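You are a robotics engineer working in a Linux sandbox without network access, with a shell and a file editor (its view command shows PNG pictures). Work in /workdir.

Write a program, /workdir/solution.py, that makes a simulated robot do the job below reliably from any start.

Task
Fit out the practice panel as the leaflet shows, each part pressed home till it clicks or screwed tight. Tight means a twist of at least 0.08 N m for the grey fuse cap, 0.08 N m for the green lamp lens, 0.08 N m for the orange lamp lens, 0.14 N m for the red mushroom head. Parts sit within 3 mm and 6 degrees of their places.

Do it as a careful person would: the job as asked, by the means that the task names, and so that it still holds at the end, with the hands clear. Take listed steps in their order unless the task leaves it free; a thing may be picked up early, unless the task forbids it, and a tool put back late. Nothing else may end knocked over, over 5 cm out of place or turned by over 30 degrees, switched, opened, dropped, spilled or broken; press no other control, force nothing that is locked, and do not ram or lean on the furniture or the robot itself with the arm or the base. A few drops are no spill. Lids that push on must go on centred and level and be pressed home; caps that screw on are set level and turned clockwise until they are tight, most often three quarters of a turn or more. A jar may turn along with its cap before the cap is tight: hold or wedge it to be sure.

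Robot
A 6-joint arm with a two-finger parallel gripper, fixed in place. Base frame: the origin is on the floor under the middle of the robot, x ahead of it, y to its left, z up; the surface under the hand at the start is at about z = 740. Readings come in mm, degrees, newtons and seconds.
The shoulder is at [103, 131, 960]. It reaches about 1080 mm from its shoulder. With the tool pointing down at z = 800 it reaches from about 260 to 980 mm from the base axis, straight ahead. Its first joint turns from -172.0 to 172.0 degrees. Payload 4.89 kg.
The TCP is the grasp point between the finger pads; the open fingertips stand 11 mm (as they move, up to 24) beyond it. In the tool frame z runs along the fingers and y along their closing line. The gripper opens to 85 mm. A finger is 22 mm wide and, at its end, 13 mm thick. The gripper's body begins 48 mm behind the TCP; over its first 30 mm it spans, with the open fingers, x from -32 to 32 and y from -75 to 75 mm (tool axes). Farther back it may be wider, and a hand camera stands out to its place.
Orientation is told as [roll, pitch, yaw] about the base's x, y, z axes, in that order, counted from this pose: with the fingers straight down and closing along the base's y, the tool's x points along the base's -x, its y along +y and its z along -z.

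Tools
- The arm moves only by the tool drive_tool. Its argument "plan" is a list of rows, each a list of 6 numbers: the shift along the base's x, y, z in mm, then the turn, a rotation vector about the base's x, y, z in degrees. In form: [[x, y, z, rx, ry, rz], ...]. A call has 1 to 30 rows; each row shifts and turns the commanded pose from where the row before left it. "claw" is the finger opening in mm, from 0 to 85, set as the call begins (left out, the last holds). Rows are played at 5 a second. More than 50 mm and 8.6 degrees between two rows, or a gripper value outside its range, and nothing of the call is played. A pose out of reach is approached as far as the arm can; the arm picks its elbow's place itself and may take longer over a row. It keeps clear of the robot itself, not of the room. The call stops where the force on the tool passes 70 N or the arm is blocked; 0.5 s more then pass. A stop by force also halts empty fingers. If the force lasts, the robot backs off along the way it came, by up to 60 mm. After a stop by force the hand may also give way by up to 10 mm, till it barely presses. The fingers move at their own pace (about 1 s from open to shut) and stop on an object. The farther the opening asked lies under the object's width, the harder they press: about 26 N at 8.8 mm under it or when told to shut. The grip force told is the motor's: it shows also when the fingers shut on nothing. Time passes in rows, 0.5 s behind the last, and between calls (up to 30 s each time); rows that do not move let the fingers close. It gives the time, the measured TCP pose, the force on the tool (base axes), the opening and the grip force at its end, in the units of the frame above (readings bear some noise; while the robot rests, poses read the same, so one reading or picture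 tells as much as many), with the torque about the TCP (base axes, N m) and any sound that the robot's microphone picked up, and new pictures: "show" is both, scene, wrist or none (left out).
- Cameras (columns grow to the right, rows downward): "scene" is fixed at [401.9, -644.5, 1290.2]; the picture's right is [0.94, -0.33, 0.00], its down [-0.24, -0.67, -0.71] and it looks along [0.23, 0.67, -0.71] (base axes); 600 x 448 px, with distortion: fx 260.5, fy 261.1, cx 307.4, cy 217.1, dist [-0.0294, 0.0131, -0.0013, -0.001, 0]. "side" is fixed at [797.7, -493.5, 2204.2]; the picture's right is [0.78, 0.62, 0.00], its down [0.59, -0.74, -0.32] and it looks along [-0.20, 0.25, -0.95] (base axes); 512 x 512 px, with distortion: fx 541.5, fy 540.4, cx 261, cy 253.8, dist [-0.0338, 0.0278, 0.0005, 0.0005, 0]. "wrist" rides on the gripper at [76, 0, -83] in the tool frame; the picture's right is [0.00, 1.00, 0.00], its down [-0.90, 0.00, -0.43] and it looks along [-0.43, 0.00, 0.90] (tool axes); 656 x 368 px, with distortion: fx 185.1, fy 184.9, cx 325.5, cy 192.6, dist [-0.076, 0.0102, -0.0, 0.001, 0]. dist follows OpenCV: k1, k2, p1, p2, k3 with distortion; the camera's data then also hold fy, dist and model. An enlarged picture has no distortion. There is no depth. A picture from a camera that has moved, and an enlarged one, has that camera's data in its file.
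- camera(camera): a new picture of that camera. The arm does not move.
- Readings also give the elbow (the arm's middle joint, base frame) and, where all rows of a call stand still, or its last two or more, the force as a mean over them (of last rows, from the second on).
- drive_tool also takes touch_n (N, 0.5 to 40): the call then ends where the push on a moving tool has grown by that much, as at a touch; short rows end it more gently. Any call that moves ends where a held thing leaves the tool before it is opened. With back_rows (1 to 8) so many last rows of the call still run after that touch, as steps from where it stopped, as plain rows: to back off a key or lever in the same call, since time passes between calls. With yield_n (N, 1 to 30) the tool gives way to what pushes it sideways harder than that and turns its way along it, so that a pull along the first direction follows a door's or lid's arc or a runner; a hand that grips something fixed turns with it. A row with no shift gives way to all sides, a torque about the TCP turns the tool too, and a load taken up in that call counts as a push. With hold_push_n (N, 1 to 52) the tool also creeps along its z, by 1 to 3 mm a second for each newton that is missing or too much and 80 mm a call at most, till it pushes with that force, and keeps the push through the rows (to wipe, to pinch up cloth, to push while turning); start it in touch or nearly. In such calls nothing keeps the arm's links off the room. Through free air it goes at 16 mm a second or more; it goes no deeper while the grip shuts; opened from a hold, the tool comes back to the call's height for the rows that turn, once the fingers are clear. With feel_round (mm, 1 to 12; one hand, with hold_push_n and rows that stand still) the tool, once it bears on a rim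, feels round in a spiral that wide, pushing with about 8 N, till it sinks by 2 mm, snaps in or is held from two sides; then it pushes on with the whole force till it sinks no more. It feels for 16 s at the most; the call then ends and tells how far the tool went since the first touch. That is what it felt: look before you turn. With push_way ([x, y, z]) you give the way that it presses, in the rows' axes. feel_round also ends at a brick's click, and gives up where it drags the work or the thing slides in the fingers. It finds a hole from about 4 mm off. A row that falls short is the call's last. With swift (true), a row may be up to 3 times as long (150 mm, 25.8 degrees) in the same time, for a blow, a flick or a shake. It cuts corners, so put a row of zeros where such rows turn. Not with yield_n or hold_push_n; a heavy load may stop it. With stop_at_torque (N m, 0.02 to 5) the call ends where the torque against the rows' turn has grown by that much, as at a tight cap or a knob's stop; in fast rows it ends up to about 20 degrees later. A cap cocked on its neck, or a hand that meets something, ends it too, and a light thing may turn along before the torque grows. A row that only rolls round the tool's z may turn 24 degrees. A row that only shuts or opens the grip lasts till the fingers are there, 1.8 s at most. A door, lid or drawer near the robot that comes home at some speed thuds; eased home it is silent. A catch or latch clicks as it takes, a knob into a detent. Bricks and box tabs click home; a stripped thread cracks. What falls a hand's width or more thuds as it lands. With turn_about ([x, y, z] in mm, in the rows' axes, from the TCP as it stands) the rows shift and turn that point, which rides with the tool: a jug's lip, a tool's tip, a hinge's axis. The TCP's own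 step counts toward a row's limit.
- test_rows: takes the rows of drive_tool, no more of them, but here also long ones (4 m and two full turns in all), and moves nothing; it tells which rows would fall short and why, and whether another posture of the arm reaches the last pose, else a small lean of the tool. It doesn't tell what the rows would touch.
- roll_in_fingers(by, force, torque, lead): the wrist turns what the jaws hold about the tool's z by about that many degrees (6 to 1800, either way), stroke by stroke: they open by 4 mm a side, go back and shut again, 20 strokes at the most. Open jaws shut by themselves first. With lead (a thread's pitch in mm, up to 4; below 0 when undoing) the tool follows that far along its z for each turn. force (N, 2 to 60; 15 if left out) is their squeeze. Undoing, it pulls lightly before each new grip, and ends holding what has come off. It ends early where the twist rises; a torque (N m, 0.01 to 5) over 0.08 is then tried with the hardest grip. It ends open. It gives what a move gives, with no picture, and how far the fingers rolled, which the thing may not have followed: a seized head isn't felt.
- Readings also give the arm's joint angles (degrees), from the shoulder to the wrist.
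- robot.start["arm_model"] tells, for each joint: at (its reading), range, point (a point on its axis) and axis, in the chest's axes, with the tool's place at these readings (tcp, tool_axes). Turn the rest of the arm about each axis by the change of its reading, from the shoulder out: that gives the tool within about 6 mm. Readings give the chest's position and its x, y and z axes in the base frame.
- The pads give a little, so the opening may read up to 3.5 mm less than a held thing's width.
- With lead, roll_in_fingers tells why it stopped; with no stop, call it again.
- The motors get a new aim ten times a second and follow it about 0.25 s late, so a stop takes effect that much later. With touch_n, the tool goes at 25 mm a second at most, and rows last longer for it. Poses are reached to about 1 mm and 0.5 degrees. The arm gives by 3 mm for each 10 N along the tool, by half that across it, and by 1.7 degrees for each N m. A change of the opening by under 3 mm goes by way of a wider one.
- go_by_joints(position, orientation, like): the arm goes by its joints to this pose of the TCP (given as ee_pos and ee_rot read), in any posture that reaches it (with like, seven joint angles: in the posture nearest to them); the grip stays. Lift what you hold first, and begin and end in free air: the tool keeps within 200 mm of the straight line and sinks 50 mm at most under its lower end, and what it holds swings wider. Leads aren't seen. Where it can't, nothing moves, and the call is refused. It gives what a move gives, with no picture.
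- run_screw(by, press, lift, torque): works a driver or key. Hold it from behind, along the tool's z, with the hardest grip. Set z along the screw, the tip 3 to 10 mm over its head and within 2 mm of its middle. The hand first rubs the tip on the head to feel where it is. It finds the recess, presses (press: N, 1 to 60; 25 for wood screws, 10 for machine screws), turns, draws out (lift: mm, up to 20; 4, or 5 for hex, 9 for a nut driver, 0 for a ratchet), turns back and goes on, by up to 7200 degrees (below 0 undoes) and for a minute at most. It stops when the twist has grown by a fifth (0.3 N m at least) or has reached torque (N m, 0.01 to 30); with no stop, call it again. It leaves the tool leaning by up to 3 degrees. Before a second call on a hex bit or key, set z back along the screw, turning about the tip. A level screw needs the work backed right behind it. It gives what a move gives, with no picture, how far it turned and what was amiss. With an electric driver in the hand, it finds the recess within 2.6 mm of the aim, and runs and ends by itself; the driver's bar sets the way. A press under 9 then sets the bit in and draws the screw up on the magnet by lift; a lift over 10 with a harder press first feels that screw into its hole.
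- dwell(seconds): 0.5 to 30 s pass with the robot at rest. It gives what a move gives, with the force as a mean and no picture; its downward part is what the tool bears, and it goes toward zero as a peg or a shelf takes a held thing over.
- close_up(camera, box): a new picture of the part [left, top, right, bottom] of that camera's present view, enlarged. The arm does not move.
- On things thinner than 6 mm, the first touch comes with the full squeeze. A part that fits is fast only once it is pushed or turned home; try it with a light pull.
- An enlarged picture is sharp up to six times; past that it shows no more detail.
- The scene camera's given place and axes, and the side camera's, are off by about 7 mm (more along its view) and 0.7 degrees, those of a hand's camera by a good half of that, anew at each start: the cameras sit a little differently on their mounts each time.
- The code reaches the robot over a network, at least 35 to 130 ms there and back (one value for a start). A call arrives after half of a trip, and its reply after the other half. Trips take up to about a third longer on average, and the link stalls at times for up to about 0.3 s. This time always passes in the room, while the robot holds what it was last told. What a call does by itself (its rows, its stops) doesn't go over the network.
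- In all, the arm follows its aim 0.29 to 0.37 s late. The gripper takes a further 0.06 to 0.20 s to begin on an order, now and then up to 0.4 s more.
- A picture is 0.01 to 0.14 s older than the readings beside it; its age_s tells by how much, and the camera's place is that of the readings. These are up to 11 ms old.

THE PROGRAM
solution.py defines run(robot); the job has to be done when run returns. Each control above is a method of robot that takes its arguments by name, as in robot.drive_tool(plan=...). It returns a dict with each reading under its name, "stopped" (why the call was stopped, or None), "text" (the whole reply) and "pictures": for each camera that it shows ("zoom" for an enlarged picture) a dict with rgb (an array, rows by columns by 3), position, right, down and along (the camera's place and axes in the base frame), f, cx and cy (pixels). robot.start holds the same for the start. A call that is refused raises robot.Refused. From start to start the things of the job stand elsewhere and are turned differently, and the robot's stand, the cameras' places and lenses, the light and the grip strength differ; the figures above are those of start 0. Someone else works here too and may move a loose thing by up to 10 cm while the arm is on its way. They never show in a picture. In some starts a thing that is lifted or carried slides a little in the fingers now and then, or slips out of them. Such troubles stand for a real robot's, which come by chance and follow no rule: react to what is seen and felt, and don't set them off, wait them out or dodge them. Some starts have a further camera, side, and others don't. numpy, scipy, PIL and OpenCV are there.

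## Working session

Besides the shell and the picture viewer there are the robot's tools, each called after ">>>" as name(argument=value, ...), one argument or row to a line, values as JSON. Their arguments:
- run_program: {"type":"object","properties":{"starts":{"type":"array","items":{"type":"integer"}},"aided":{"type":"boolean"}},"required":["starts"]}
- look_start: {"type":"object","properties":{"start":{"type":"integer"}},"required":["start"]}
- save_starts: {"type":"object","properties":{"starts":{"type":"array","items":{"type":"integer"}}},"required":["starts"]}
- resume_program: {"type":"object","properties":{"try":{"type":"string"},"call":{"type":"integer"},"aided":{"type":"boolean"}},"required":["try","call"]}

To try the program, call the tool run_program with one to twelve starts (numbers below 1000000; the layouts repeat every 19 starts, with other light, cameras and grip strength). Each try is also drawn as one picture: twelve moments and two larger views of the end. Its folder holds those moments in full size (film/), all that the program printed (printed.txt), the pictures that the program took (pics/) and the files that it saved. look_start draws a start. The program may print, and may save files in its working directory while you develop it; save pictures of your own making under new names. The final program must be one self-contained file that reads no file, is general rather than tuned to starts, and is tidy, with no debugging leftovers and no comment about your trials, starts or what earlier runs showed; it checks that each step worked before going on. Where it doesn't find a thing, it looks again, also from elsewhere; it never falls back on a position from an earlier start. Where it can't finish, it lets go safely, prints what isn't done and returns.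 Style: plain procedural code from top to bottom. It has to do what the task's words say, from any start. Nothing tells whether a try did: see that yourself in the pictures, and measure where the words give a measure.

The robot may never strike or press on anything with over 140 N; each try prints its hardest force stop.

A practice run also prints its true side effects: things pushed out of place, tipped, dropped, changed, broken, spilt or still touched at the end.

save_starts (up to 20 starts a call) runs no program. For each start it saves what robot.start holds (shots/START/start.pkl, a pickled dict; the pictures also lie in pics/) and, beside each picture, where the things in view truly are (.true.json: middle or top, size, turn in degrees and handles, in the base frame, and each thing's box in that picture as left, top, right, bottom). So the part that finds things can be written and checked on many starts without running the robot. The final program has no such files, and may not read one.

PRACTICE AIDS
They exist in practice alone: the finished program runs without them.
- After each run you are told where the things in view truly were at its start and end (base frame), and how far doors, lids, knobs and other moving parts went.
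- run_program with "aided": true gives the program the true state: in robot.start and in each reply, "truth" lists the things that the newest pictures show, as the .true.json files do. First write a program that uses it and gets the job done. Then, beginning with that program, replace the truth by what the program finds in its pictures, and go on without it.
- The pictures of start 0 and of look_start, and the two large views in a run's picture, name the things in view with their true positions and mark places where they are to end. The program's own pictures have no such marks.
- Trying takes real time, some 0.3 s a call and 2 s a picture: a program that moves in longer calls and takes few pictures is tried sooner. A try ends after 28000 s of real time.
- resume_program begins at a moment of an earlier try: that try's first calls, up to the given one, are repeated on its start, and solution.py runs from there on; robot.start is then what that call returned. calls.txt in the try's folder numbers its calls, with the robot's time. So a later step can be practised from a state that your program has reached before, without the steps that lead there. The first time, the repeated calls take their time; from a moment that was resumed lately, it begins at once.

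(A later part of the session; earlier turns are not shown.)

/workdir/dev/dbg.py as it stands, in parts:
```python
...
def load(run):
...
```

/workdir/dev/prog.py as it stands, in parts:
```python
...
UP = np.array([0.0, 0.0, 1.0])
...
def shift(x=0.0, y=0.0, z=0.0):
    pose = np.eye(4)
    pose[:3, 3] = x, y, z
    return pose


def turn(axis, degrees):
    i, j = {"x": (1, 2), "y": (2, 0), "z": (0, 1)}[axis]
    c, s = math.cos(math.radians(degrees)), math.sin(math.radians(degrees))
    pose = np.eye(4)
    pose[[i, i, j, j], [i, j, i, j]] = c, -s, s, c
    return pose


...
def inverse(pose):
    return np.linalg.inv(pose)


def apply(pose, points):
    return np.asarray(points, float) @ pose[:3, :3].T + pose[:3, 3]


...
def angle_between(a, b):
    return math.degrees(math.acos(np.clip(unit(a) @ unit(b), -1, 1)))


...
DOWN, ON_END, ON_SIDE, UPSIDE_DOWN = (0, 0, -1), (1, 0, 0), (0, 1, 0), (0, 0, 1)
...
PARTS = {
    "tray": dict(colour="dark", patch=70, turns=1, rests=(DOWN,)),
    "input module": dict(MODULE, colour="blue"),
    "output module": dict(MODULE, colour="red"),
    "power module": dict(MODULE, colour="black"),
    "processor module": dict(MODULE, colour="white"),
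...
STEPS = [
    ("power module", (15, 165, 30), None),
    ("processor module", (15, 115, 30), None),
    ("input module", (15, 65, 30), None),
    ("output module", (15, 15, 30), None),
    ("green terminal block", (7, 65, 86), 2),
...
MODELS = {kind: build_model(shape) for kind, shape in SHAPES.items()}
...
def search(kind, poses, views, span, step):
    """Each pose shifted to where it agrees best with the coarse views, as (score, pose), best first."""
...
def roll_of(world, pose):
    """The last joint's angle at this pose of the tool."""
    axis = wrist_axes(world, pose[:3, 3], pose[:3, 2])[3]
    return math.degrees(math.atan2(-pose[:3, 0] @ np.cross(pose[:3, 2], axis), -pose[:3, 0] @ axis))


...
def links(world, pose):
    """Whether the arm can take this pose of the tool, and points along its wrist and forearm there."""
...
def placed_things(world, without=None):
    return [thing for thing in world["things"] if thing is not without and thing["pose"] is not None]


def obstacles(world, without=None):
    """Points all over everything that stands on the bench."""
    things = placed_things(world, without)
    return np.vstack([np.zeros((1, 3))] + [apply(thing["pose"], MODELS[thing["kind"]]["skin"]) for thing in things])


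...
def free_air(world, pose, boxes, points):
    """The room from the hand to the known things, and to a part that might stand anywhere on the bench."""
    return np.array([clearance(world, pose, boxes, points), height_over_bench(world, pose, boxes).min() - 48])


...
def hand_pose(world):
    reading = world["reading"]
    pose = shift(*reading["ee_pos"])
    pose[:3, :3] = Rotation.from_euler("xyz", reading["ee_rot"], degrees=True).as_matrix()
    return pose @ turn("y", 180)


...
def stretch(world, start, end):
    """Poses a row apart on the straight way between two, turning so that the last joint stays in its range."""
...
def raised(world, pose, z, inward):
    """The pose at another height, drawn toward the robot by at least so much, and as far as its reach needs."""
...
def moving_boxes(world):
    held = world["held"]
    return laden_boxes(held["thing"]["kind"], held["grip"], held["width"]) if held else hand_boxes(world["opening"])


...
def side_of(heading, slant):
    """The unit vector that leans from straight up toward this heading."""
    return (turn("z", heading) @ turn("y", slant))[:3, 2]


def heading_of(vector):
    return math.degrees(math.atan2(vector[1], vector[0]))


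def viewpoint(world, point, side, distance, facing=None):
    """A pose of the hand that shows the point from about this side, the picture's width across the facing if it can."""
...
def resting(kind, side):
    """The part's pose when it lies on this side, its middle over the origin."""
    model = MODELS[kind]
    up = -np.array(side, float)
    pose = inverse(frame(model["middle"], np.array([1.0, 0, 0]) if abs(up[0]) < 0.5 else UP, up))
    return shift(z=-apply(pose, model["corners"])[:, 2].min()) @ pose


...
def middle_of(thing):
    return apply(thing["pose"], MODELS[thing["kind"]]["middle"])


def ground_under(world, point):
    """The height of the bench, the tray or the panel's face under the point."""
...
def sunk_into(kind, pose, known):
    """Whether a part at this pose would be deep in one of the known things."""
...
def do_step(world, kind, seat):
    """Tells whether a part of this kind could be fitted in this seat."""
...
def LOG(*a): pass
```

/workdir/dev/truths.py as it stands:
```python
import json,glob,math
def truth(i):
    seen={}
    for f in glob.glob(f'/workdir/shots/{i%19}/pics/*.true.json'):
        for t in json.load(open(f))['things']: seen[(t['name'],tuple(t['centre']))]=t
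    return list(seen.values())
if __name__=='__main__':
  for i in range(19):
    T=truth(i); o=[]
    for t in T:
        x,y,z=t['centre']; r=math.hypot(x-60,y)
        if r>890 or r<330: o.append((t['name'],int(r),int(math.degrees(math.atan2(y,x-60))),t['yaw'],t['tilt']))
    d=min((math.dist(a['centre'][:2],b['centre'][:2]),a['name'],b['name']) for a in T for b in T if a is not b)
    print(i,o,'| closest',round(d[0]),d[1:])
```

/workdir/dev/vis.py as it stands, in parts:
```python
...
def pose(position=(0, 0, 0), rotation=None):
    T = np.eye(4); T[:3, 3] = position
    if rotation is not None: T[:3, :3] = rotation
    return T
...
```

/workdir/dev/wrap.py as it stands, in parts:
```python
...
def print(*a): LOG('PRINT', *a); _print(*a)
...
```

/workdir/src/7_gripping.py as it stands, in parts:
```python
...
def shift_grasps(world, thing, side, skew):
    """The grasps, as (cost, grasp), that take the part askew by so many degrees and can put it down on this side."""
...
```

```bash
cd /workdir; cat dev/t7.py; cat dev/ld.py; cat dev/sub.py; cat dev/mont.py; ls dev
```

```text
from dbg import *
for r in sys.argv[1:]:
    D=pickle.load(open(f'runs/{r}/dbg.pkl','rb')); w=D['world']
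    if 'first' not in D: continue
    w['things']=D['first']; w['panel']=w['things'][0]; w['opening']=85; w['held']=None; w['tried']=[]
    for t in w['things']: t['fitted']=False
    print('==',r)
    for kind,place,_ in STEPS:
        t0=time.time(); seat=w['panel']['pose']@shift(*place); th=next(t for t in w['things'] if t['kind']==kind and not t.get('fitted'))
        if th['pose'] is None: print(kind,'unseen'); th['fitted']=True; continue
        th['pose']=squared(th); g=plan_direct(w,th,seat); msg=''
        for _ in range(3):
            if g: break
            th['pose']=squared(th); g=plan_shift(w,th)
            if g:
                P=plan_set_down(w,th,g['rest'],g['grip'],g['width']); msg+=f" shift span {g['span']:.1f} slant {angle_between((th['pose']@g['tool'])[:3,2],-UP):.0f}/{angle_between((P@g['tool'])[:3,2],-UP):.0f}"
                th['pose']=P; g=plan_direct(w,th,seat)
            else: break
        th['pose']=None
        if g:
            room,s=best_seat(w,kind,seat,g['tool'],g['width'],obstacles(w))
            if msg: print('  ',kind,msg,round(time.time()-t0,1))
        else: print('  ',kind,'NONE',msg)
        th['pose']=seat; th['fitted']=True
import glob,sys,time,pickle
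sys.path.insert(0,'/workdir/dev')
src=''.join(open(f).read() for f in sorted(glob.glob('/workdir/src/[0-9]*.py')))
open('/workdir/dev/prog.py','w').write(src+'\nDBG={}\ndef LOG(*a): pass\n')
from prog import *
def sub(f,*pairs):
    f='/workdir/src/'+f; s=open(f).read()
    for a,b in zip(pairs[::2],pairs[1::2]):
        assert s.count(a)==1,(f,a,s.count(a)); s=s.replace(a,b)
    open(f,'w').write(s)
import sys, cv2, numpy as np, glob
def mont(files, out, cols=2, flip=False, scale=1, label=True):
    ims=[cv2.imread(f) if isinstance(f,str) else f for f in files]
    h=max(i.shape[0] for i in ims); w=max(i.shape[1] for i in ims)
    rows=(len(ims)+cols-1)//cols
    o=np.zeros((rows*h,cols*w,3),np.uint8)
    for j,im in enumerate(ims):
        if flip: im=im[::-1,::-1].copy()
        if label and isinstance(files[j],str): cv2.putText(im,files[j].split('/')[-1][:-4],(3,14),0,.45,(0,255,255),1)
        o[j//cols*h:j//cols*h+im.shape[0],j%cols*w:j%cols*w+im.shape[1]]=im
    if scale!=1: o=cv2.resize(o,None,fx=scale,fy=scale,interpolation=cv2.INTER_AREA if scale<1 else cv2.INTER_CUBIC)
    cv2.imwrite(out,o)
if __name__=='__main__':
    out,cols,flip,scale=sys.argv[1:5]
    mont(sys.argv[5:],out,int(cols),flip=='1',float(scale))
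ba0.py
base.py
dbg.py
dimfit.py
dropper.py
dropper2.py
f1.py
f2.py
f3.py
f4.py
f5.py
f6.py
f7.py
fix0.pkl
fix1.pkl
inhand.py
ld.py
mk.sh
mont.py
ortho0.py
prog.py
raw.py
sub.py
t1.py
t10.py
t11.py
t12.py
t13.py
t14.py
t2.py
t3.py
t4.py
t5.py
t6.py
t7.py
t8.py
t9.py
truths.py
util.py
v.py
vis.py
wrap.py
```

```bash
cd /workdir; cat > dev/t15.py <<'E'
from dbg import *
D=pickle.load(open('runs/023_start6/dbg.pkl','rb')); w=D['world']
w['things']=D['first']; w['panel']=w['things'][0]; w['opening']=85; w['held']=None; w['tried']=[]
for i,(kind,place,_) in enumerate(STEPS[:4]):
    th=next(t for t in w['things'] if t['kind']==kind); th['pose']=w['panel']['pose']@shift(*place)
th=next(t for t in w['things'] if t['kind']=='green terminal block')
for yaw in range(0,360,30):
    th['pose']=shift(600,450,w['bench'])@turn('z',yaw)@resting(th['kind'],ON_END)
    o=shift_grasps(w,th,DOWN,0)
    print(yaw,th['pose'][:3,2],len(o),[(round(angle_between((th['pose']@g['tool'])[:3,2],-UP)),g['width']) for c,g in o])
E
python3 dev/t15.py; sed -n 72,95p runs/023_start6/log.txt | cut -c1-200
```

```text
0 [1. 0. 0.] 2 [(40, 17), (30, 17)]
30 [0.87 0.5  0.  ] 0 []
60 [0.5  0.87 0.  ] 2 [(40, 17), (30, 17)]
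90 [0. 1. 0.] 3 [(50, 17), (40, 17), (30, 17)]
120 [-0.5   0.87  0.  ] 4 [(50, 17), (60, 17), (40, 17), (30, 17)]
150 [-0.87  0.5   0.  ] 4 [(50, 17), (60, 17), (40, 17), (30, 17)]
180 [-1.  0.  0.] 4 [(50, 17), (50, 17), (40, 17), (30, 17)]
210 [-0.87 -0.5   0.  ] 2 [(40, 17), (30, 17)]
240 [-0.5  -0.87  0.  ] 0 []
270 [-0. -1.  0.] 3 [(30, 17), (30, 17), (30, 17)]
300 [ 0.5  -0.87  0.  ] 6 [(50, 17), (60, 17), (60, 17), (60, 17), (40, 17), (30, 17)]
330 [ 0.87 -0.5   0.  ] 4 [(50, 17), (60, 17), (40, 17), (30, 17)]
515s c225 p52 search 3 [[green terminal block [[722.56 -97.10 755.24] [-1.00 0.00 0.00]]]] 1.04
515s c225 p52 shift green terminal block [722.56 -97.10 755.24] [-1.00 0.00 0.00] 17 17 29.00 0.00
527s c228 p53 measure 1 green terminal block 0.83 [-0.36 -0.27 0.00 0.00 0.00 0.15]
537s c234 p53 shut 16.90 33.40 [-0.40 0.60 -0.20]
550s c238 p54 grip True [0.60 0.61] [0.00 0.00 0.00]
553s c240 p54   ! drive_tool stopped in row 14: the force on the tool changed by as much as was asked; the commanded pose now lies on the r None [598.30 446.20 766.80] [0.00 -0.40 0.20] 16.90
556s c240 p54 touch [-0.19 0.53 -10.20 -0.05 -0.09 -0.10]
556s c240 p54 release [606.34 460.12 755.24] [-0.04 0.02 0.20] True
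559s c242 p54 shift green terminal block [600.19 449.47 755.24] [-1.00 0.00 0.00] 17 17 29.00 0.00
562s c244 p55 measure 1 green terminal block 0.81 [0.12 -0.04 0.00 0.00 0.00 -0.34]
572s c250 p55 shut 17.30 32.80 [0.20 0.20 -0.20]
577s c253 p56 grip True [0.60 0.63] [0.00 0.00 0.00]
580s c255 p56   ! drive_tool stopped in row 14: the force on the tool changed by as much as was asked; the commanded pose now lies on the r None [598.00 446.80 767.70] [0.10 -0.30 0.70] 17.30
583s c255 p56 touch [0.00 -0.26 -10.20 0.05 0.09 -0.10]
583s c255 p56 release [606.15 460.91 755.24] [-0.01 0.00 0.20] True
586s c257 p56 shift green terminal block [600.00 450.26 755.24] [-1.00 0.00 0.00] 17 17 29.00 0.00
589s c259 p57 measure 1 green terminal block 0.80 [0.37 -0.31 0.00 0.00 0.00 -0.87]
599s c265 p57 shut 16.90 33.00 [-0.60 0.00 0.20]
604s c268 p58 grip True [0.58 0.60] [0.00 0.00 0.00]
607s c270 p58   ! drive_tool stopped in row 14: the force on the tool changed by as much as was asked; the commanded pose now lies on the r None [597.70 446.00 767.60] [0.70 0.50 0.90] 16.90
610s c270 p58 touch [0.33 0.59 -10.40 0.14 0.04 -0.20]
610s c270 p58 release [605.82 460.06 755.24] [-0.04 -0.00 0.37] True
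614s c272 p58 shift green terminal block [599.67 449.41 755.24] [-1.00 0.00 0.00] 17 17 29.00 0.00
616s c274 p59 measure 1 green terminal block 0.81 [0.21 -0.22 0.00 0.00 0.00 0.28]
```

```bash
cd /workdir; cat > dev/t16.py <<'E'
"""kinematic dry run of do_step for randomly dropped parts"""
import prog_loader
from prog_loader import P
from prog import *
import pickle,sys,time,collections,copy
np.set_printoptions(suppress=True,linewidth=200,precision=2)
S={}
def sethand(w,pose):
    r=Rotation.from_matrix((pose@turn('y',-180))[:3,:3]).as_euler('xyz',degrees=True)
    w['reading']=dict(w['reading'],ee_pos=pose[:3,3].copy(),ee_rot=r,stopped=None)
def follow(w,poses,**o):
    if 'claw' in o: w['opening']=o['claw']
    if o.get('touch_n')==2: poses=[shift(z=10)@poses[-1]]
    if o.get('touch_n')==3: S['log'].append('LOWERED IN PLACE'); raise KeyboardInterrupt
    for p in poses:
        if not links(w,p)[0]: S['bad']+=1
    if poses: sethand(w,poses[-1])
    S['rows']+=len(poses)
def drive(w,rows,**o):
    w['opening']=o.get('claw',w['opening']); w['reading']['gripper_width']=o.get('claw') or S['width']; return w['reading']
P.follow=follow; P.drive=drive
P.close_look=lambda *a:None
P.measure=lambda w,t,v,f:(0.9,t['pose'])
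P.check_grip=lambda w:True
def push_in(w,s): sethand(w,s@inverse(w['held']['grip'])); w['latched']=True
P.push_in=push_in; P.sits_right=lambda *a:True
def screw(w,seat,r): w['held']['thing']['pose']=seat; w['held']=None; return True
P.screw_tight=screw
_pick=P.pick_up
def pick(w,t,g):
    S['width']=g['width']; S['log'].append(('shift' if 'rest' in g else 'grasp')+('' if t is S['thing'] else ' OTHER '+t['kind'])+f" {middle_of(t).round()} z{t['pose'][2,2]:.1f} sl{angle_between((t['pose']@g['tool'])[:3,2],-UP):.0f}"); _pick(w,t,g)
P.pick_up=pick
_lose=P.lose_track
def lose(w,t,q,why): S['lost']=t['pose']; _lose(w,t,q,why)
P.lose_track=lose
def search_for(w,t):
    if t['pose'] is None: t['pose']=S['lost']
P.search_for=search_for
P.print=lambda m:S['log'].append(m.split(': ')[-1])
runs=[r for r in sorted(__import__('glob').glob('/workdir/runs/02[12]_*'))]
W=[]
for r in runs:
    D=pickle.load(open(r+'/dbg.pkl','rb')); W.append((D['world'],D['first']))
def case(seed):
    rng=np.random.default_rng(seed); w0,first=W[rng.integers(len(W))]
    w=dict(w0,things=[dict(t,fitted=False) for t in first],opening=85,held=None,tried=[],doubted=[]); w['panel']=w['things'][0]
    if any(t['pose'] is None for t in w['things']): return None
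    k=rng.integers(17)
    for kind,place,_ in STEPS[:k]:
        t=next(t for t in w['things'] if t['kind']==kind and not t['fitted']); t.update(pose=w['panel']['pose']@shift(*place),fitted=True)
    kind,place,_=STEPS[k]; ts=[t for t in w['things'] if t['kind']==kind and not t['fitted']]; t=ts[rng.integers(len(ts))]
    for o in ts:
        if o is not t: o['fitted']=True
    m=middle_of(t); pts=obstacles(w,t); side=PARTS[kind]['rests'][rng.integers(len(PARTS[kind]['rests']))]
    for _ in range(200):
        p=m+np.r_[rng.normal(0,60,2),0]; p[2]=ground_under(w,p); pose=shift(*p)@turn('z',rng.uniform(0,360))@resting(kind,side)
        c=apply(pose,MODELS[kind]['skin'])
        if any(ground_under(w,q)!=p[2] for q in c[::10]): continue
        near=pts[(np.linalg.norm(pts[:,:2]-p[:2],axis=1)<130)&(pts[:,2]>p[2]+1)]
        if len(near) and np.linalg.norm(near[:,None]-c,axis=2).min()<4: continue
        if not sunk_into(kind,pose,placed_things(w,t)): break
    else: return None
    t['pose']=pose; S.update(log=[],bad=0,rows=0,thing=t,world=w,pose0=pose,seat=w['panel']['pose']@shift(*place))
    hp=viewpoint(dict(w),p,side_of(heading_of(w['shoulder']-p)+100,30),340)
    sethand(w,hp if hp is not None else shift(560,-24,1043)@turn('y',180))
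    S['title']=f"{seed} {kind} {side} {p.round()} h{p[2]-w['bench']:.0f}"
    return w,kind
if __name__=='__main__':
    seeds=range(int(sys.argv[1]),int(sys.argv[2])) if sys.argv[1]!='s' else map(int,sys.argv[2:]); n=good=0; T=0
    for seed in seeds:
        c=case(seed)
        if c is None: continue
        t0=time.process_time()
        try: ok=P.do_step(*c,S['seat'])
        except KeyboardInterrupt: ok=False
        n+=1; good+=ok; T+=time.process_time()-t0
        odd=[l for l in S['log'] if not l.startswith(('shift','grasp')) or 'OTHER' in l]
        if not ok or odd or S['bad'] or len(S['log'])>3 or sys.argv[1]=='s': print('ok  ' if ok else 'FAIL',S['title'],'bad',S['bad'],round(time.process_time()-t0),'s',S['log'][:7],flush=True)
    print(good,n,T/n)
E
cat > dev/prog_loader.py <<'E'
import glob,sys,os,importlib
sys.path.insert(0,'/workdir/dev')
src=''.join(open(f).read() for f in sorted(glob.glob('/workdir/src/[0-9]*.py')))+'\nDBG={}\ndef LOG(*a): pass\n'
if open('/workdir/dev/prog.py').read()!=src: open('/workdir/dev/prog.py','w').write(src)
import prog as P
E
export OMP_NUM_THREADS=1 OPENBLAS_NUM_THREADS=1; python3 dev/t16.py 0 1; (timeout 560 python3 dev/t16.py 0 100 > /tmp/a.txt 2>&1 &  timeout 560 python3 dev/t16.py 100 200 > /tmp/b.txt 2>&1; wait); cut -c1-330 /tmp/a.txt /tmp/b.txt
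```

```text
1 1 0.6190593720000002
ok   4 green lens (0, 0, 1) [559. -63. 740.] h0 bad 0 9 s ['shift [559. -63. 752.] z-1.0 sl50', 'shift [800. 300. 755.] z0.0 sl0', 'shift [800. 300. 755.] z0.0 sl50', 'grasp [800. 300. 752.] z1.0 sl0']
ok   9 mushroom head (0, 0, 1) [ 556. -259.  740.] h0 bad 0 9 s ['shift [ 556. -259.  754.] z-1.0 sl50', 'shift [825. 275. 760.] z0.0 sl0', 'shift [825. 275. 760.] z0.0 sl30', 'grasp [825. 275. 754.] z1.0 sl0']
ok   12 green terminal block (0, 0, 1) [ 446. -391.  740.] h0 bad 0 4 s ['shift [ 446. -391.  752.] z-1.0 sl50', 'shift [700. 350. 755.] z0.0 sl0', 'shift [700. 350. 755.] z0.0 sl50', 'grasp [700. 350. 752.] z1.0 sl0']
FAIL 13 mushroom head (0, 0, 1) [498. -91. 740.] h0 bad 0 122 s ['shift [498. -91. 754.] z-1.0 sl50', 'shift [700. 450. 760.] z0.0 sl30', 'no clear way for the hand', 'shift [700. 450. 760.] z0.0 sl30', 'no clear way for the hand', 'shift [700. 450. 760.] z0.0 sl30', 'no clear way for the hand']
ok   19 relay (0, 0, 1) [ 895. -331.  740.] h0 bad 0 5 s ['shift [ 895. -331.  761.] z-1.0 sl50', 'shift [700. 350. 751.] z0.0 sl0', 'shift [700. 350. 751.] z0.0 sl30', 'grasp [700. 350. 761.] z1.0 sl0']
FAIL 24 orange terminal block (0, 0, 1) [ 736. -317.  740.] h0 bad 0 19 s ['shift OTHER mushroom head [ 792. -258.  754.] z1.0 sl0', "the hand can't get hold of it", "the hand can't get hold of it", "the hand can't get hold of it", "the hand can't get hold of it", "the hand can't get hold of it", "the hand can't get hold of it"]
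FAIL 35 orange terminal block (0, 0, 1) [ 546. -454.  740.] h0 bad 0 16 s ['shift OTHER mushroom head [ 500. -417.  754.] z1.0 sl0', "the hand can't get hold of it", "the hand can't get hold of it", "the hand can't get hold of it", "the hand can't get hold of it", "the hand can't get hold of it", "the hand can't get hold of it"]
ok   37 fuse (1, 0, 0) [ 344. -115.  740.] h0 bad 0 10 s ['shift [ 344. -115.  745.] z0.0 sl20', 'shift [650. 300. 745.] z0.0 sl0', 'shift [650. 300. 745.] z0.0 sl50', 'grasp [650. 300. 759.] z1.0 sl0']
ok   41 green lens (0, 0, 1) [ 549. -446.  740.] h0 bad 0 8 s ['shift [ 549. -446.  752.] z-1.0 sl50', 'shift [800. 300. 755.] z0.0 sl0', 'shift [800. 300. 755.] z0.0 sl30', 'grasp [800. 300. 752.] z1.0 sl0']
ok   47 fuse cap (0, 0, 1) [ 437. -423.  740.] h0 bad 0 10 s ['shift [ 437. -423.  754.] z-1.0 sl50', 'shift [650. 300. 753.] z0.0 sl0', 'shift [650. 300. 753.] z0.0 sl50', 'grasp [650. 300. 754.] z1.0 sl0']
ok   50 fuse cap (0, 0, 1) [ 620. -261.  740.] h0 bad 0 9 s ['shift [ 620. -261.  754.] z-1.0 sl50', 'shift [800. 350. 753.] z0.0 sl0', 'shift [800. 350. 753.] z0.0 sl50', 'grasp [800. 350. 754.] z1.0 sl0']
FAIL 51 green lens (0, 0, 1) [380.  20. 740.] h0 bad 0 143 s ["the hand can't get hold of it", "the hand can't get hold of it", "the hand can't get hold of it", "the hand can't get hold of it", "the hand can't get hold of it", "the hand can't get hold of it", "the hand can't get hold of it"]
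ok   60 orange terminal block (1, 0, 0) [ 527. -171.  740.] h0 bad 0 30 s ['shift OTHER fuse cap [ 548. -153.  754.] z1.0 sl0', 'shift [ 527. -171.  750.] z0.0 sl50', 'grasp [650. 475. 753.] z1.0 sl0']
ok   61 relay (0, 0, 1) [ 487. -331.  740.] h0 bad 0 5 s ['shift [ 487. -331.  761.] z-1.0 sl50', 'shift [825. 275. 751.] z0.0 sl0', 'shift [825. 275. 751.] z0.0 sl30', 'grasp [825. 275. 761.] z1.0 sl0']
ok   64 green lens (0, 0, 1) [ 374. -162.  740.] h0 bad 0 10 s ['shift [ 374. -162.  752.] z-1.0 sl50', 'shift [700. 400. 755.] z0.0 sl0', 'shift [700. 400. 755.] z0.0 sl30', 'grasp [700. 400. 752.] z1.0 sl0']
ok   101 green lens (0, 0, 1) [749. 524. 740.] h0 bad 0 8 s ['shift [749. 524. 752.] z-1.0 sl50', 'shift [325. 750. 755.] z0.0 sl0', 'shift [325. 750. 755.] z0.0 sl30', 'grasp [325. 750. 752.] z1.0 sl0']
ok   106 green lens (1, 0, 0) [ 489. -210.  740.] h0 bad 0 13 s ['shift [ 489. -210.  755.] z0.0 sl50', 'no clear way for the hand', 'shift [ 489. -210.  755.] z0.0 sl30', 'grasp [700. 400. 752.] z1.0 sl0']
ok   108 mushroom head (0, 0, 1) [ 464. -442.  740.] h0 bad 0 10 s ['shift [ 464. -442.  754.] z-1.0 sl50', 'shift [700. 300. 760.] z0.0 sl0', 'shift [700. 300. 760.] z0.0 sl30', 'grasp [700. 300. 754.] z1.0 sl0']
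FAIL 123 fuse (1, 0, 0) [ 718. -220.  740.] h0 bad 0 26 s ['shift [ 718. -220.  745.] z0.0 sl0', 'shift [700. 300. 745.] z0.0 sl0', 'shift [700. 300. 745.] z0.0 sl0', 'shift [700. 300. 745.] z0.0 sl0', 'shift [700. 300. 745.] z0.0 sl0', 'shift [700. 300. 745.] z0.0 sl0', 'shift [700. 300. 745.] z0.0 sl0']
ok   124 fuse cap (0, 0, 1) [ 705. -256.  740.] h0 bad 0 86 s ['shift [ 705. -256.  754.] z-1.0 sl50', 'shift [700. 450. 753.] z0.0 sl30', 'no clear way for the hand', 'shift [700. 450. 753.] z0.0 sl30', 'no clear way for the hand', 'shift [700. 450. 753.] z0.0 sl30', 'no clear way for the hand']
FAIL 136 input module (-1, 0, 0) [993. 522. 740.] h0 bad 0 16 s ["the hand can't get hold of it", "the hand can't get hold of it", "the hand can't get hold of it", "the hand can't get hold of it", "the hand can't get hold of it", "the hand can't get hold of it", "the hand can't get hold of it"]
ok   151 relay (0, 0, 1) [ 546. -206.  740.] h0 bad 0 5 s ['shift [ 546. -206.  761.] z-1.0 sl50', 'shift [800. 300. 751.] z0.0 sl0', 'shift [800. 300. 751.] z0.0 sl30', 'grasp [800. 300. 761.] z1.0 sl0']
FAIL 155 orange terminal block (0, 0, 1) [ 452. -491.  740.] h0 bad 0 17 s ['shift OTHER mushroom head [ 500. -417.  754.] z1.0 sl0', "the hand can't get hold of it", "the hand can't get hold of it", "the hand can't get hold of it", "the hand can't get hold of it", "the hand can't get hold of it", "the hand can't get hold of it"
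ok   162 processor module (0, 0, 1) [497. 562. 740.] h0 bad 0 5 s ['shift [497. 562. 769.] z-1.0 sl50', 'shift [575. 525. 768.] z0.0 sl0', 'shift [575. 525. 768.] z0.0 sl40', 'grasp [575. 525. 769.] z1.0 sl0']
FAIL 176 orange lens (1, 0, 0) [451. 112. 740.] h0 bad 0 36 s ['shift [451. 112. 755.] z0.0 sl0', 'shift [700. 450. 755.] z0.0 sl0', 'shift [700. 450. 755.] z0.0 sl0', 'shift [700. 450. 755.] z0.0 sl0', 'shift [700. 450. 755.] z0.0 sl0', 'shift [700. 450. 755.] z0.0 sl0', 'shift [700. 450. 755.] z0.0 sl0']
ok   181 fuse cap (0, 0, 1) [1005. -329.  740.] h0 bad 0 8 s ['shift [1005. -329.  754.] z-1.0 sl50', 'shift [800. 300. 753.] z0.0 sl0', 'shift [800. 300. 753.] z0.0 sl50', 'grasp [800. 300. 754.] z1.0 sl0']
ok   183 green lens (0, 0, 1) [ 387. -334.  740.] h0 bad 0 9 s ['shift [ 387. -334.  752.] z-1.0 sl50', 'shift [825. 275. 755.] z0.0 sl0', 'shift [825. 275. 755.] z0.0 sl30', 'grasp [825. 275. 752.] z1.0 sl0']
ok   193 relay (0, 0, 1) [ 814. -149.  740.] h0 bad 0 5 s ['shift [ 814. -149.  761.] z-1.0 sl50', 'shift [700. 350. 754.] z0.0 sl0', 'shift [700. 350. 754.] z0.0 sl50', 'grasp [700. 350. 761.] z1.0 sl0']
ok   197 orange lens (0, 0, 1) [ 855. -437.  740.] h0 bad 0 8 s ['shift [ 855. -437.  752.] z-1.0 sl50', 'shift [825. 275. 755.] z0.0 sl0', 'shift [825. 275. 755.] z0.0 sl30', 'grasp [825. 275. 752.] z1.0 sl0']
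96 100 4.5827748151600005
```

```bash
cd /workdir; cat > dev/t17.py <<'E'
from t16 import *
_pr=P.plan_route
def pr(w,goal):
    r=_pr(w,goal)
    if r is None:
        s=hand_pose(w); b,p=moving_boxes(w),obstacles(w)
        print('NO ROUTE', 'held' if w['held'] else '')
        for e in (s,goal): print('  ',e[:3,3],e[:3,2],roll_of(w,e),links(w,e)[0],free_air(w,e,b,p))
        lv=max(s[2,3],goal[2,3]); d=[raised(w,e,lv+60,0) for e in (s,goal)]
        for a,c in zip([s]+d,d+[goal]):
            print('  leg')
            for q in stretch(w,a,c): print('     ',q[:3,3],q[:3,2],round(roll_of(w,q)),links(w,q)[0],free_air(w,q,b,p))
        raise KeyboardInterrupt
    return r
P.plan_route=pr
for seed in map(int,sys.argv[1:]):
    c=case(seed); print(S['title'])
    try: P.do_step(*c,S['seat'])
    except KeyboardInterrupt: print(S['log'])
E
export OMP_NUM_THREADS=1; python3 dev/t17.py 13 106 | cut -c1-200
```

```text
13 mushroom head (0, 0, 1) [498. -91. 740.] h0
NO ROUTE 
   [635.31 473.55 837.66] [ 0.6  -0.22 -0.77] 52.387057892494475 True [30.   23.92]
   [750.87 431.49 846.94] [-0.47  0.17 -0.87] -146.63733347894424 True [-7.41 32.37]
  leg
      [635.31 473.55 872.3 ] [ 0.6  -0.22 -0.77] 52 True [30.   58.56]
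      [635.31 473.55 906.94] [ 0.6  -0.22 -0.77] 52 True [30.  93.2]
  leg
      [639.1  471.52 906.94] [ 0.58 -0.21 -0.79] 45 True [30.   89.72]
      [642.89 469.5  906.94] [ 0.55 -0.2  -0.81] 37 True [30.   86.77]
      [646.69 467.47 906.94] [ 0.52 -0.19 -0.84] 29 True [30.   84.41]
      [650.48 465.45 906.94] [ 0.48 -0.18 -0.86] 22 True [30.   82.69]
      [654.27 463.42 906.94] [ 0.45 -0.16 -0.88] 14 True [30.   81.62]
      [658.06 461.39 906.94] [ 0.41 -0.15 -0.9 ] 6 True [30.   81.19]
      [661.85 459.37 906.94] [ 0.37 -0.13 -0.92] -1 True [30.   81.38]
      [665.65 457.34 906.94] [ 0.32 -0.12 -0.94] -9 True [30.   82.13]
      [669.44 455.32 906.94] [ 0.28 -0.1  -0.96] -17 True [30.   83.37]
      [673.23 453.29 906.94] [ 0.23 -0.08 -0.97] -24 True [30.   85.01]
      [677.02 451.27 906.94] [ 0.18 -0.07 -0.98] -32 True [30.   86.94]
      [680.81 449.24 906.94] [ 0.13 -0.05 -0.99] -39 True [30.   89.06]
      [684.61 447.22 906.94] [ 0.08 -0.03 -1.  ] -47 True [30.   91.12]
      [688.4  445.19 906.94] [ 0.03 -0.01 -1.  ] -55 True [30.   93.25]
      [692.19 443.17 906.94] [-0.02  0.01 -1.  ] -62 True [30.  93.8]
      [695.98 441.14 906.94] [-0.07  0.02 -1.  ] -70 True [30.   91.66]
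      [699.77 439.12 906.94] [-0.12  0.04 -0.99] -78 True [30.   89.74]
      [703.57 437.09 906.94] [-0.16  0.06 -0.98] -85 True [30.   88.15]
      [707.36 435.07 906.94] [-0.21  0.08 -0.97] -93 True [30.   86.95]
      [711.15 433.04 906.94] [-0.25  0.09 -0.96] -101 True [30.   86.19]
      [714.94 431.02 906.94] [-0.3   0.11 -0.95] -108 True [30.   85.93]
      [718.73 428.99 906.94] [-0.33  0.12 -0.93] -116 True [30.   86.18]
      [722.53 426.97 906.94] [-0.37  0.14 -0.92] -124 True [30.   86.96]
      [726.32 424.94 906.94] [-0.41  0.15 -0.9 ] -131 True [24.52 88.24]
      [730.11 422.92 906.94] [-0.44  0.16 -0.88] -139 True [18.99 90.02]
      [733.9  420.89 906.94] [-0.47  0.17 -0.87] -147 True [12.84 92.25]
  leg
      [742.38 426.19 876.94] [-0.47  0.17 -0.87] -147 True [-6.1  62.31]
      [750.87 431.49 846.94] [-0.47  0.17 -0.87] -147 True [-7.41 32.37]
['shift [498. -91. 754.] z-1.0 sl50', 'shift [700. 450. 760.] z0.0 sl30']
106 green lens (1, 0, 0) [ 489. -210.  740.] h0
NO ROUTE 
   [ 533.63 -336.63  969.46] [ 0.14  0.48 -0.87] -60.07209209734839 True [ 30.   131.03]
   [ 467.07 -166.71  794.39] [ 0.35 -0.68 -0.64] -153.40025027433086 True [ 22.27 -17.86]
  leg
      [ 533.63 -336.63  999.46] [ 0.14  0.48 -0.87] -60 True [ 30.   161.03]
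      [ 533.63 -336.63 1029.46] [ 0.14  0.48 -0.87] -60 True [ 30.   191.03]
  leg
      [ 530.46 -328.53 1029.46] [ 0.15  0.44 -0.88] -65 True [ 30.   193.11]
      [ 527.29 -320.44 1029.46] [ 0.17  0.4  -0.9 ] -69 True [ 30.   195.91]
      [ 524.12 -312.35 1029.46] [ 0.19  0.35 -0.92] -73 True [ 30.   199.42]
      [ 520.95 -304.26 1029.46] [ 0.2   0.29 -0.93] -78 True [ 30.   203.58]
      [ 517.78 -296.17 1029.46] [ 0.22  0.24 -0.95] -82 True [ 30.   208.29]
      [ 514.62 -288.08 1029.46] [ 0.24  0.18 -0.96] -87 True [ 30.   213.42]
      [ 511.45 -279.99 1029.46] [ 0.25  0.11 -0.96] -91 True [ 30.   211.23]
      [ 508.28 -271.89 1029.46] [ 0.27  0.05 -0.96] -96 True [ 30.   206.68]
      [ 505.11 -263.8  1029.46] [ 0.29 -0.02 -0.96] -100 True [ 30.   202.89]
      [ 501.94 -255.71 1029.46] [ 0.3  -0.09 -0.95] -105 True [ 30.   200.06]
      [ 498.77 -247.62 1029.46] [ 0.31 -0.16 -0.94] -109 True [ 30.   198.34]
      [ 495.6  -239.53 1029.46] [ 0.32 -0.23 -0.92] -113 True [ 30.   195.88]
      [ 492.43 -231.44 1029.46] [ 0.33 -0.29 -0.9 ] -118 True [ 30.   194.36]
      [ 489.26 -223.35 1029.46] [ 0.34 -0.36 -0.87] -122 True [ 30. 194.]
      [ 486.09 -215.26 1029.46] [ 0.35 -0.42 -0.84] -127 True [ 30.   194.75]
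      [ 482.92 -207.16 1029.46] [ 0.35 -0.47 -0.81] -131 True [ 30.   196.56]
      [ 479.75 -199.07 1029.46] [ 0.35 -0.52 -0.78] -136 True [ 30.   199.32]
      [ 476.58 -190.98 1029.46] [ 0.35 -0.57 -0.74] -140 True [ 30.   202.89]
      [ 473.41 -182.89 1029.46] [ 0.35 -0.61 -0.71] -145 True [ 30.   207.15]
      [ 470.24 -174.8  1029.46] [ 0.35 -0.65 -0.68] -149 True [ 30.   211.96]
      [ 467.07 -166.71 1029.46] [ 0.35 -0.68 -0.64] -153 True [ 30.  217.2]
  leg
      [ 467.07 -166.71  990.28] [ 0.35 -0.68 -0.64] -153 True [ 30.   178.02]
      [ 467.07 -166.71  951.1 ] [ 0.35 -0.68 -0.64] -153 True [ 30.   138.85]
      [ 467.07 -166.71  911.92] [ 0.35 -0.68 -0.64] -153 False [30.   99.67]
      [ 467.07 -166.71  872.75] [ 0.35 -0.68 -0.64] -153 False [30.   60.49]
      [ 467.07 -166.71  833.57] [ 0.35 -0.68 -0.64] -153 False [30.   21.32]
      [ 467.07 -166.71  794.39] [ 0.35 -0.68 -0.64] -153 True [ 22.27 -17.86]
['shift [ 489. -210.  755.] z0.0 sl50']
```

```bash
cd /workdir; python3 - <<'E'
import glob,re,collections,numpy as np
Q=collections.defaultdict(list)
for f in sorted(glob.glob('runs/02[0-3]_*/log.txt')+glob.glob('runs/019_*/log.txt')):
    L=open(f).read().split('\n')
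    for i,l in enumerate(L):
        m=re.search(r'measure 1 ([a-z ]+) ([\d.]+) ',l)
        if m: Q[m[1]].append((float(m[2]),f.split('/')[1],'grasp' in L[i-1]))
for k,v in Q.items():
    v.sort(); print(k,len(v),np.median([x[0] for x in v]),[(a,b[:3]+b[9:],int(c)) for a,b,c in v[:9]])
E
sed -n 182,202p runs/023_start6/log.txt | cut -c1-220
```

```text
power module 17 0.72 [(0.64, '02225', 1), (0.64, '0236', 1), (0.7, '02124', 1), (0.7, '02230', 1), (0.7, '02314', 1), (0.71, '02314', 1), (0.72, '02228', 1), (0.72, '02231', 1), (0.72, '02243', 1)]
processor module 25 0.7 [(0.05, '02227', 1), (0.44, '02314', 1), (0.63, '02314', 0), (0.66, '02120', 1), (0.68, '0230', 1), (0.68, '02314', 1), (0.69, '02121', 0), (0.69, '02121', 1), (0.69, '02225', 1)]
input module 27 0.74 [(0.65, '02317', 0), (0.67, '0236', 0), (0.68, '02243', 0), (0.69, '02124', 0), (0.69, '02314', 0), (0.69, '02314', 0), (0.71, '02243', 1), (0.71, '0236', 0), (0.73, '02124', 1)]
output module 19 0.75 [(0.7, '02225', 0), (0.7, '0236', 0), (0.73, '02230', 1), (0.73, '0230', 1), (0.73, '0236', 1), (0.73, '0236', 1), (0.74, '02121', 1), (0.74, '02228', 1), (0.74, '02231', 1)]
green terminal block 36 0.81 [(0.76, '02314', 1), (0.77, '02314', 1), (0.78, '02119', 1), (0.78, '02314', 0), (0.78, '02317', 0), (0.78, '0236', 0), (0.79, '0230', 1), (0.8, '0230', 0), (0.8, '0230', 1)]
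orange terminal block 35 0.78 [(0.45, '02317', 0), (0.47, '02317', 0), (0.65, '02124', 0), (0.75, '02122', 0), (0.75, '02123', 1), (0.75, '02230', 0), (0.76, '02123', 1), (0.76, '02124', 0), (0.77, '02122', 1)]
relay 67 0.71 [(0.0, '0230', 1), (0.46, '0236', 1), (0.59, '02314', 1), (0.6, '02119', 1), (0.6, '02317', 0), (0.61, '02123', 0), (0.61, '02231', 1), (0.61, '0230', 1), (0.63, '02122', 1)]
duct cover 22 0.88 [(0.78, '02317', 1), (0.86, '02121', 1), (0.86, '02225', 1), (0.86, '0236', 1), (0.87, '02119', 1), (0.87, '02123', 1), (0.87, '02228', 1), (0.87, '0230', 1), (0.87, '0230', 1)]
fuse 70 0.74 [(0.29, '0236', 0), (0.3, '0236', 0), (0.52, '02314', 1), (0.54, '02227', 1), (0.61, '02228', 0), (0.64, '02317', 1), (0.67, '0236', 1), (0.69, '02123', 1), (0.69, '02225', 1)]
fuse cap 48 0.78 [(0.34, '0230', 0), (0.38, '0230', 0), (0.39, '0230', 0), (0.43, '0230', 0), (0.73, '02225', 1), (0.74, '02230', 1), (0.74, '0230', 0), (0.75, '0230', 0), (0.75, '0230', 0)]
mushroom head 25 0.93 [(0.43, '0236', 0), (0.65, '0236', 0), (0.92, '02314', 0), (0.93, '02119', 1), (0.93, '02123', 1), (0.93, '02228', 1), (0.93, '02230', 1), (0.93, '02231', 1), (0.93, '0230', 1)]
orange lens 21 0.8 [(0.72, '02231', 0), (0.74, '0230', 1), (0.75, '02119', 0), (0.76, '02119', 0), (0.76, '02119', 1), (0.76, '02231', 1), (0.76, '0230', 0), (0.76, '0230', 1), (0.77, '02121', 1)]
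green lens 22 0.8 [(0.72, '02123', 0), (0.73, '02230', 1), (0.77, '02317', 1), (0.78, '02227', 1), (0.79, '02123', 1), (0.79, '02231', 1), (0.79, '0230', 1), (0.79, '0236', 1), (0.79, '0236', 1)]
992s c468 p85 DROP relay [668.60 -28.50 849.10] [[[717.00 59.00 760.00] 0 64.00]]
992s c468 p85 PRINT relay: DROPPED
1000s c474 p88 search 3 [[relay None]] 7.32
1070s c510 p106 search 18 [[relay None]] 19.29
1111s c516 p109 search 3 [[relay [[617.55 -129.15 760.74] [0.00 0.00 1.00]]]] 4.82
1111s c516 p109 grasp relay [617.55 -129.15 760.74] [0.00 0.00 1.00] 28 28 40.00 0.00
1120s c518 p110 measure 1 relay 0.46 [0.14 -0.61 0.00 0.00 0.00 -1.78]
1130s c524 p110 shut 28.20 33.00 [-0.90 0.20 0.20]
1136s c527 p111 grip True [0.44 0.47] [0.00 0.00 0.00]
1143s c532 p111 push {'hold_push_n': 25, 'yield_n': 2} [534.16 25.79 786.14] [0.00 -7.00 18.80]
1146s c533 p112 grip True [0.41 0.49] [0.00 0.00 0.00]
1146s c533 p112 release [533.06 29.83 785.24] [1.11 -4.04 0.90] False
1152s c536 p112 shut 0.00 25.00 [0.10 1.10 -0.50]
1157s c539 p112 push {'hold_push_n': 36} [533.30 30.00 836.60] [-7.60 1.40 36.50]
1165s c543 p112 push {'hold_push_n': 46} [533.70 29.90 836.80] [-9.90 2.90 47.30]
1170s c544 p112 grasp relay [716.40 59.08 760.74] [0.00 0.00 1.00] 28 28 40.00 0.00
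1176s c546 p113 measure 1 relay 0.74 [0.39 -0.68 0.00 0.00 0.00 -0.24]
1186s c552 p113 shut 27.90 33.10 [0.20 0.60 0.10]
1194s c556 p113 shut 0.20 25.70 [0.40 1.10 -0.10]
1196s c556 p113 DROP relay [717.30 58.10 838.50] [[[681.00 51.00 754.00] 90 91.00]]
1196s c556 p113 PRINT relay: DROPPED
```

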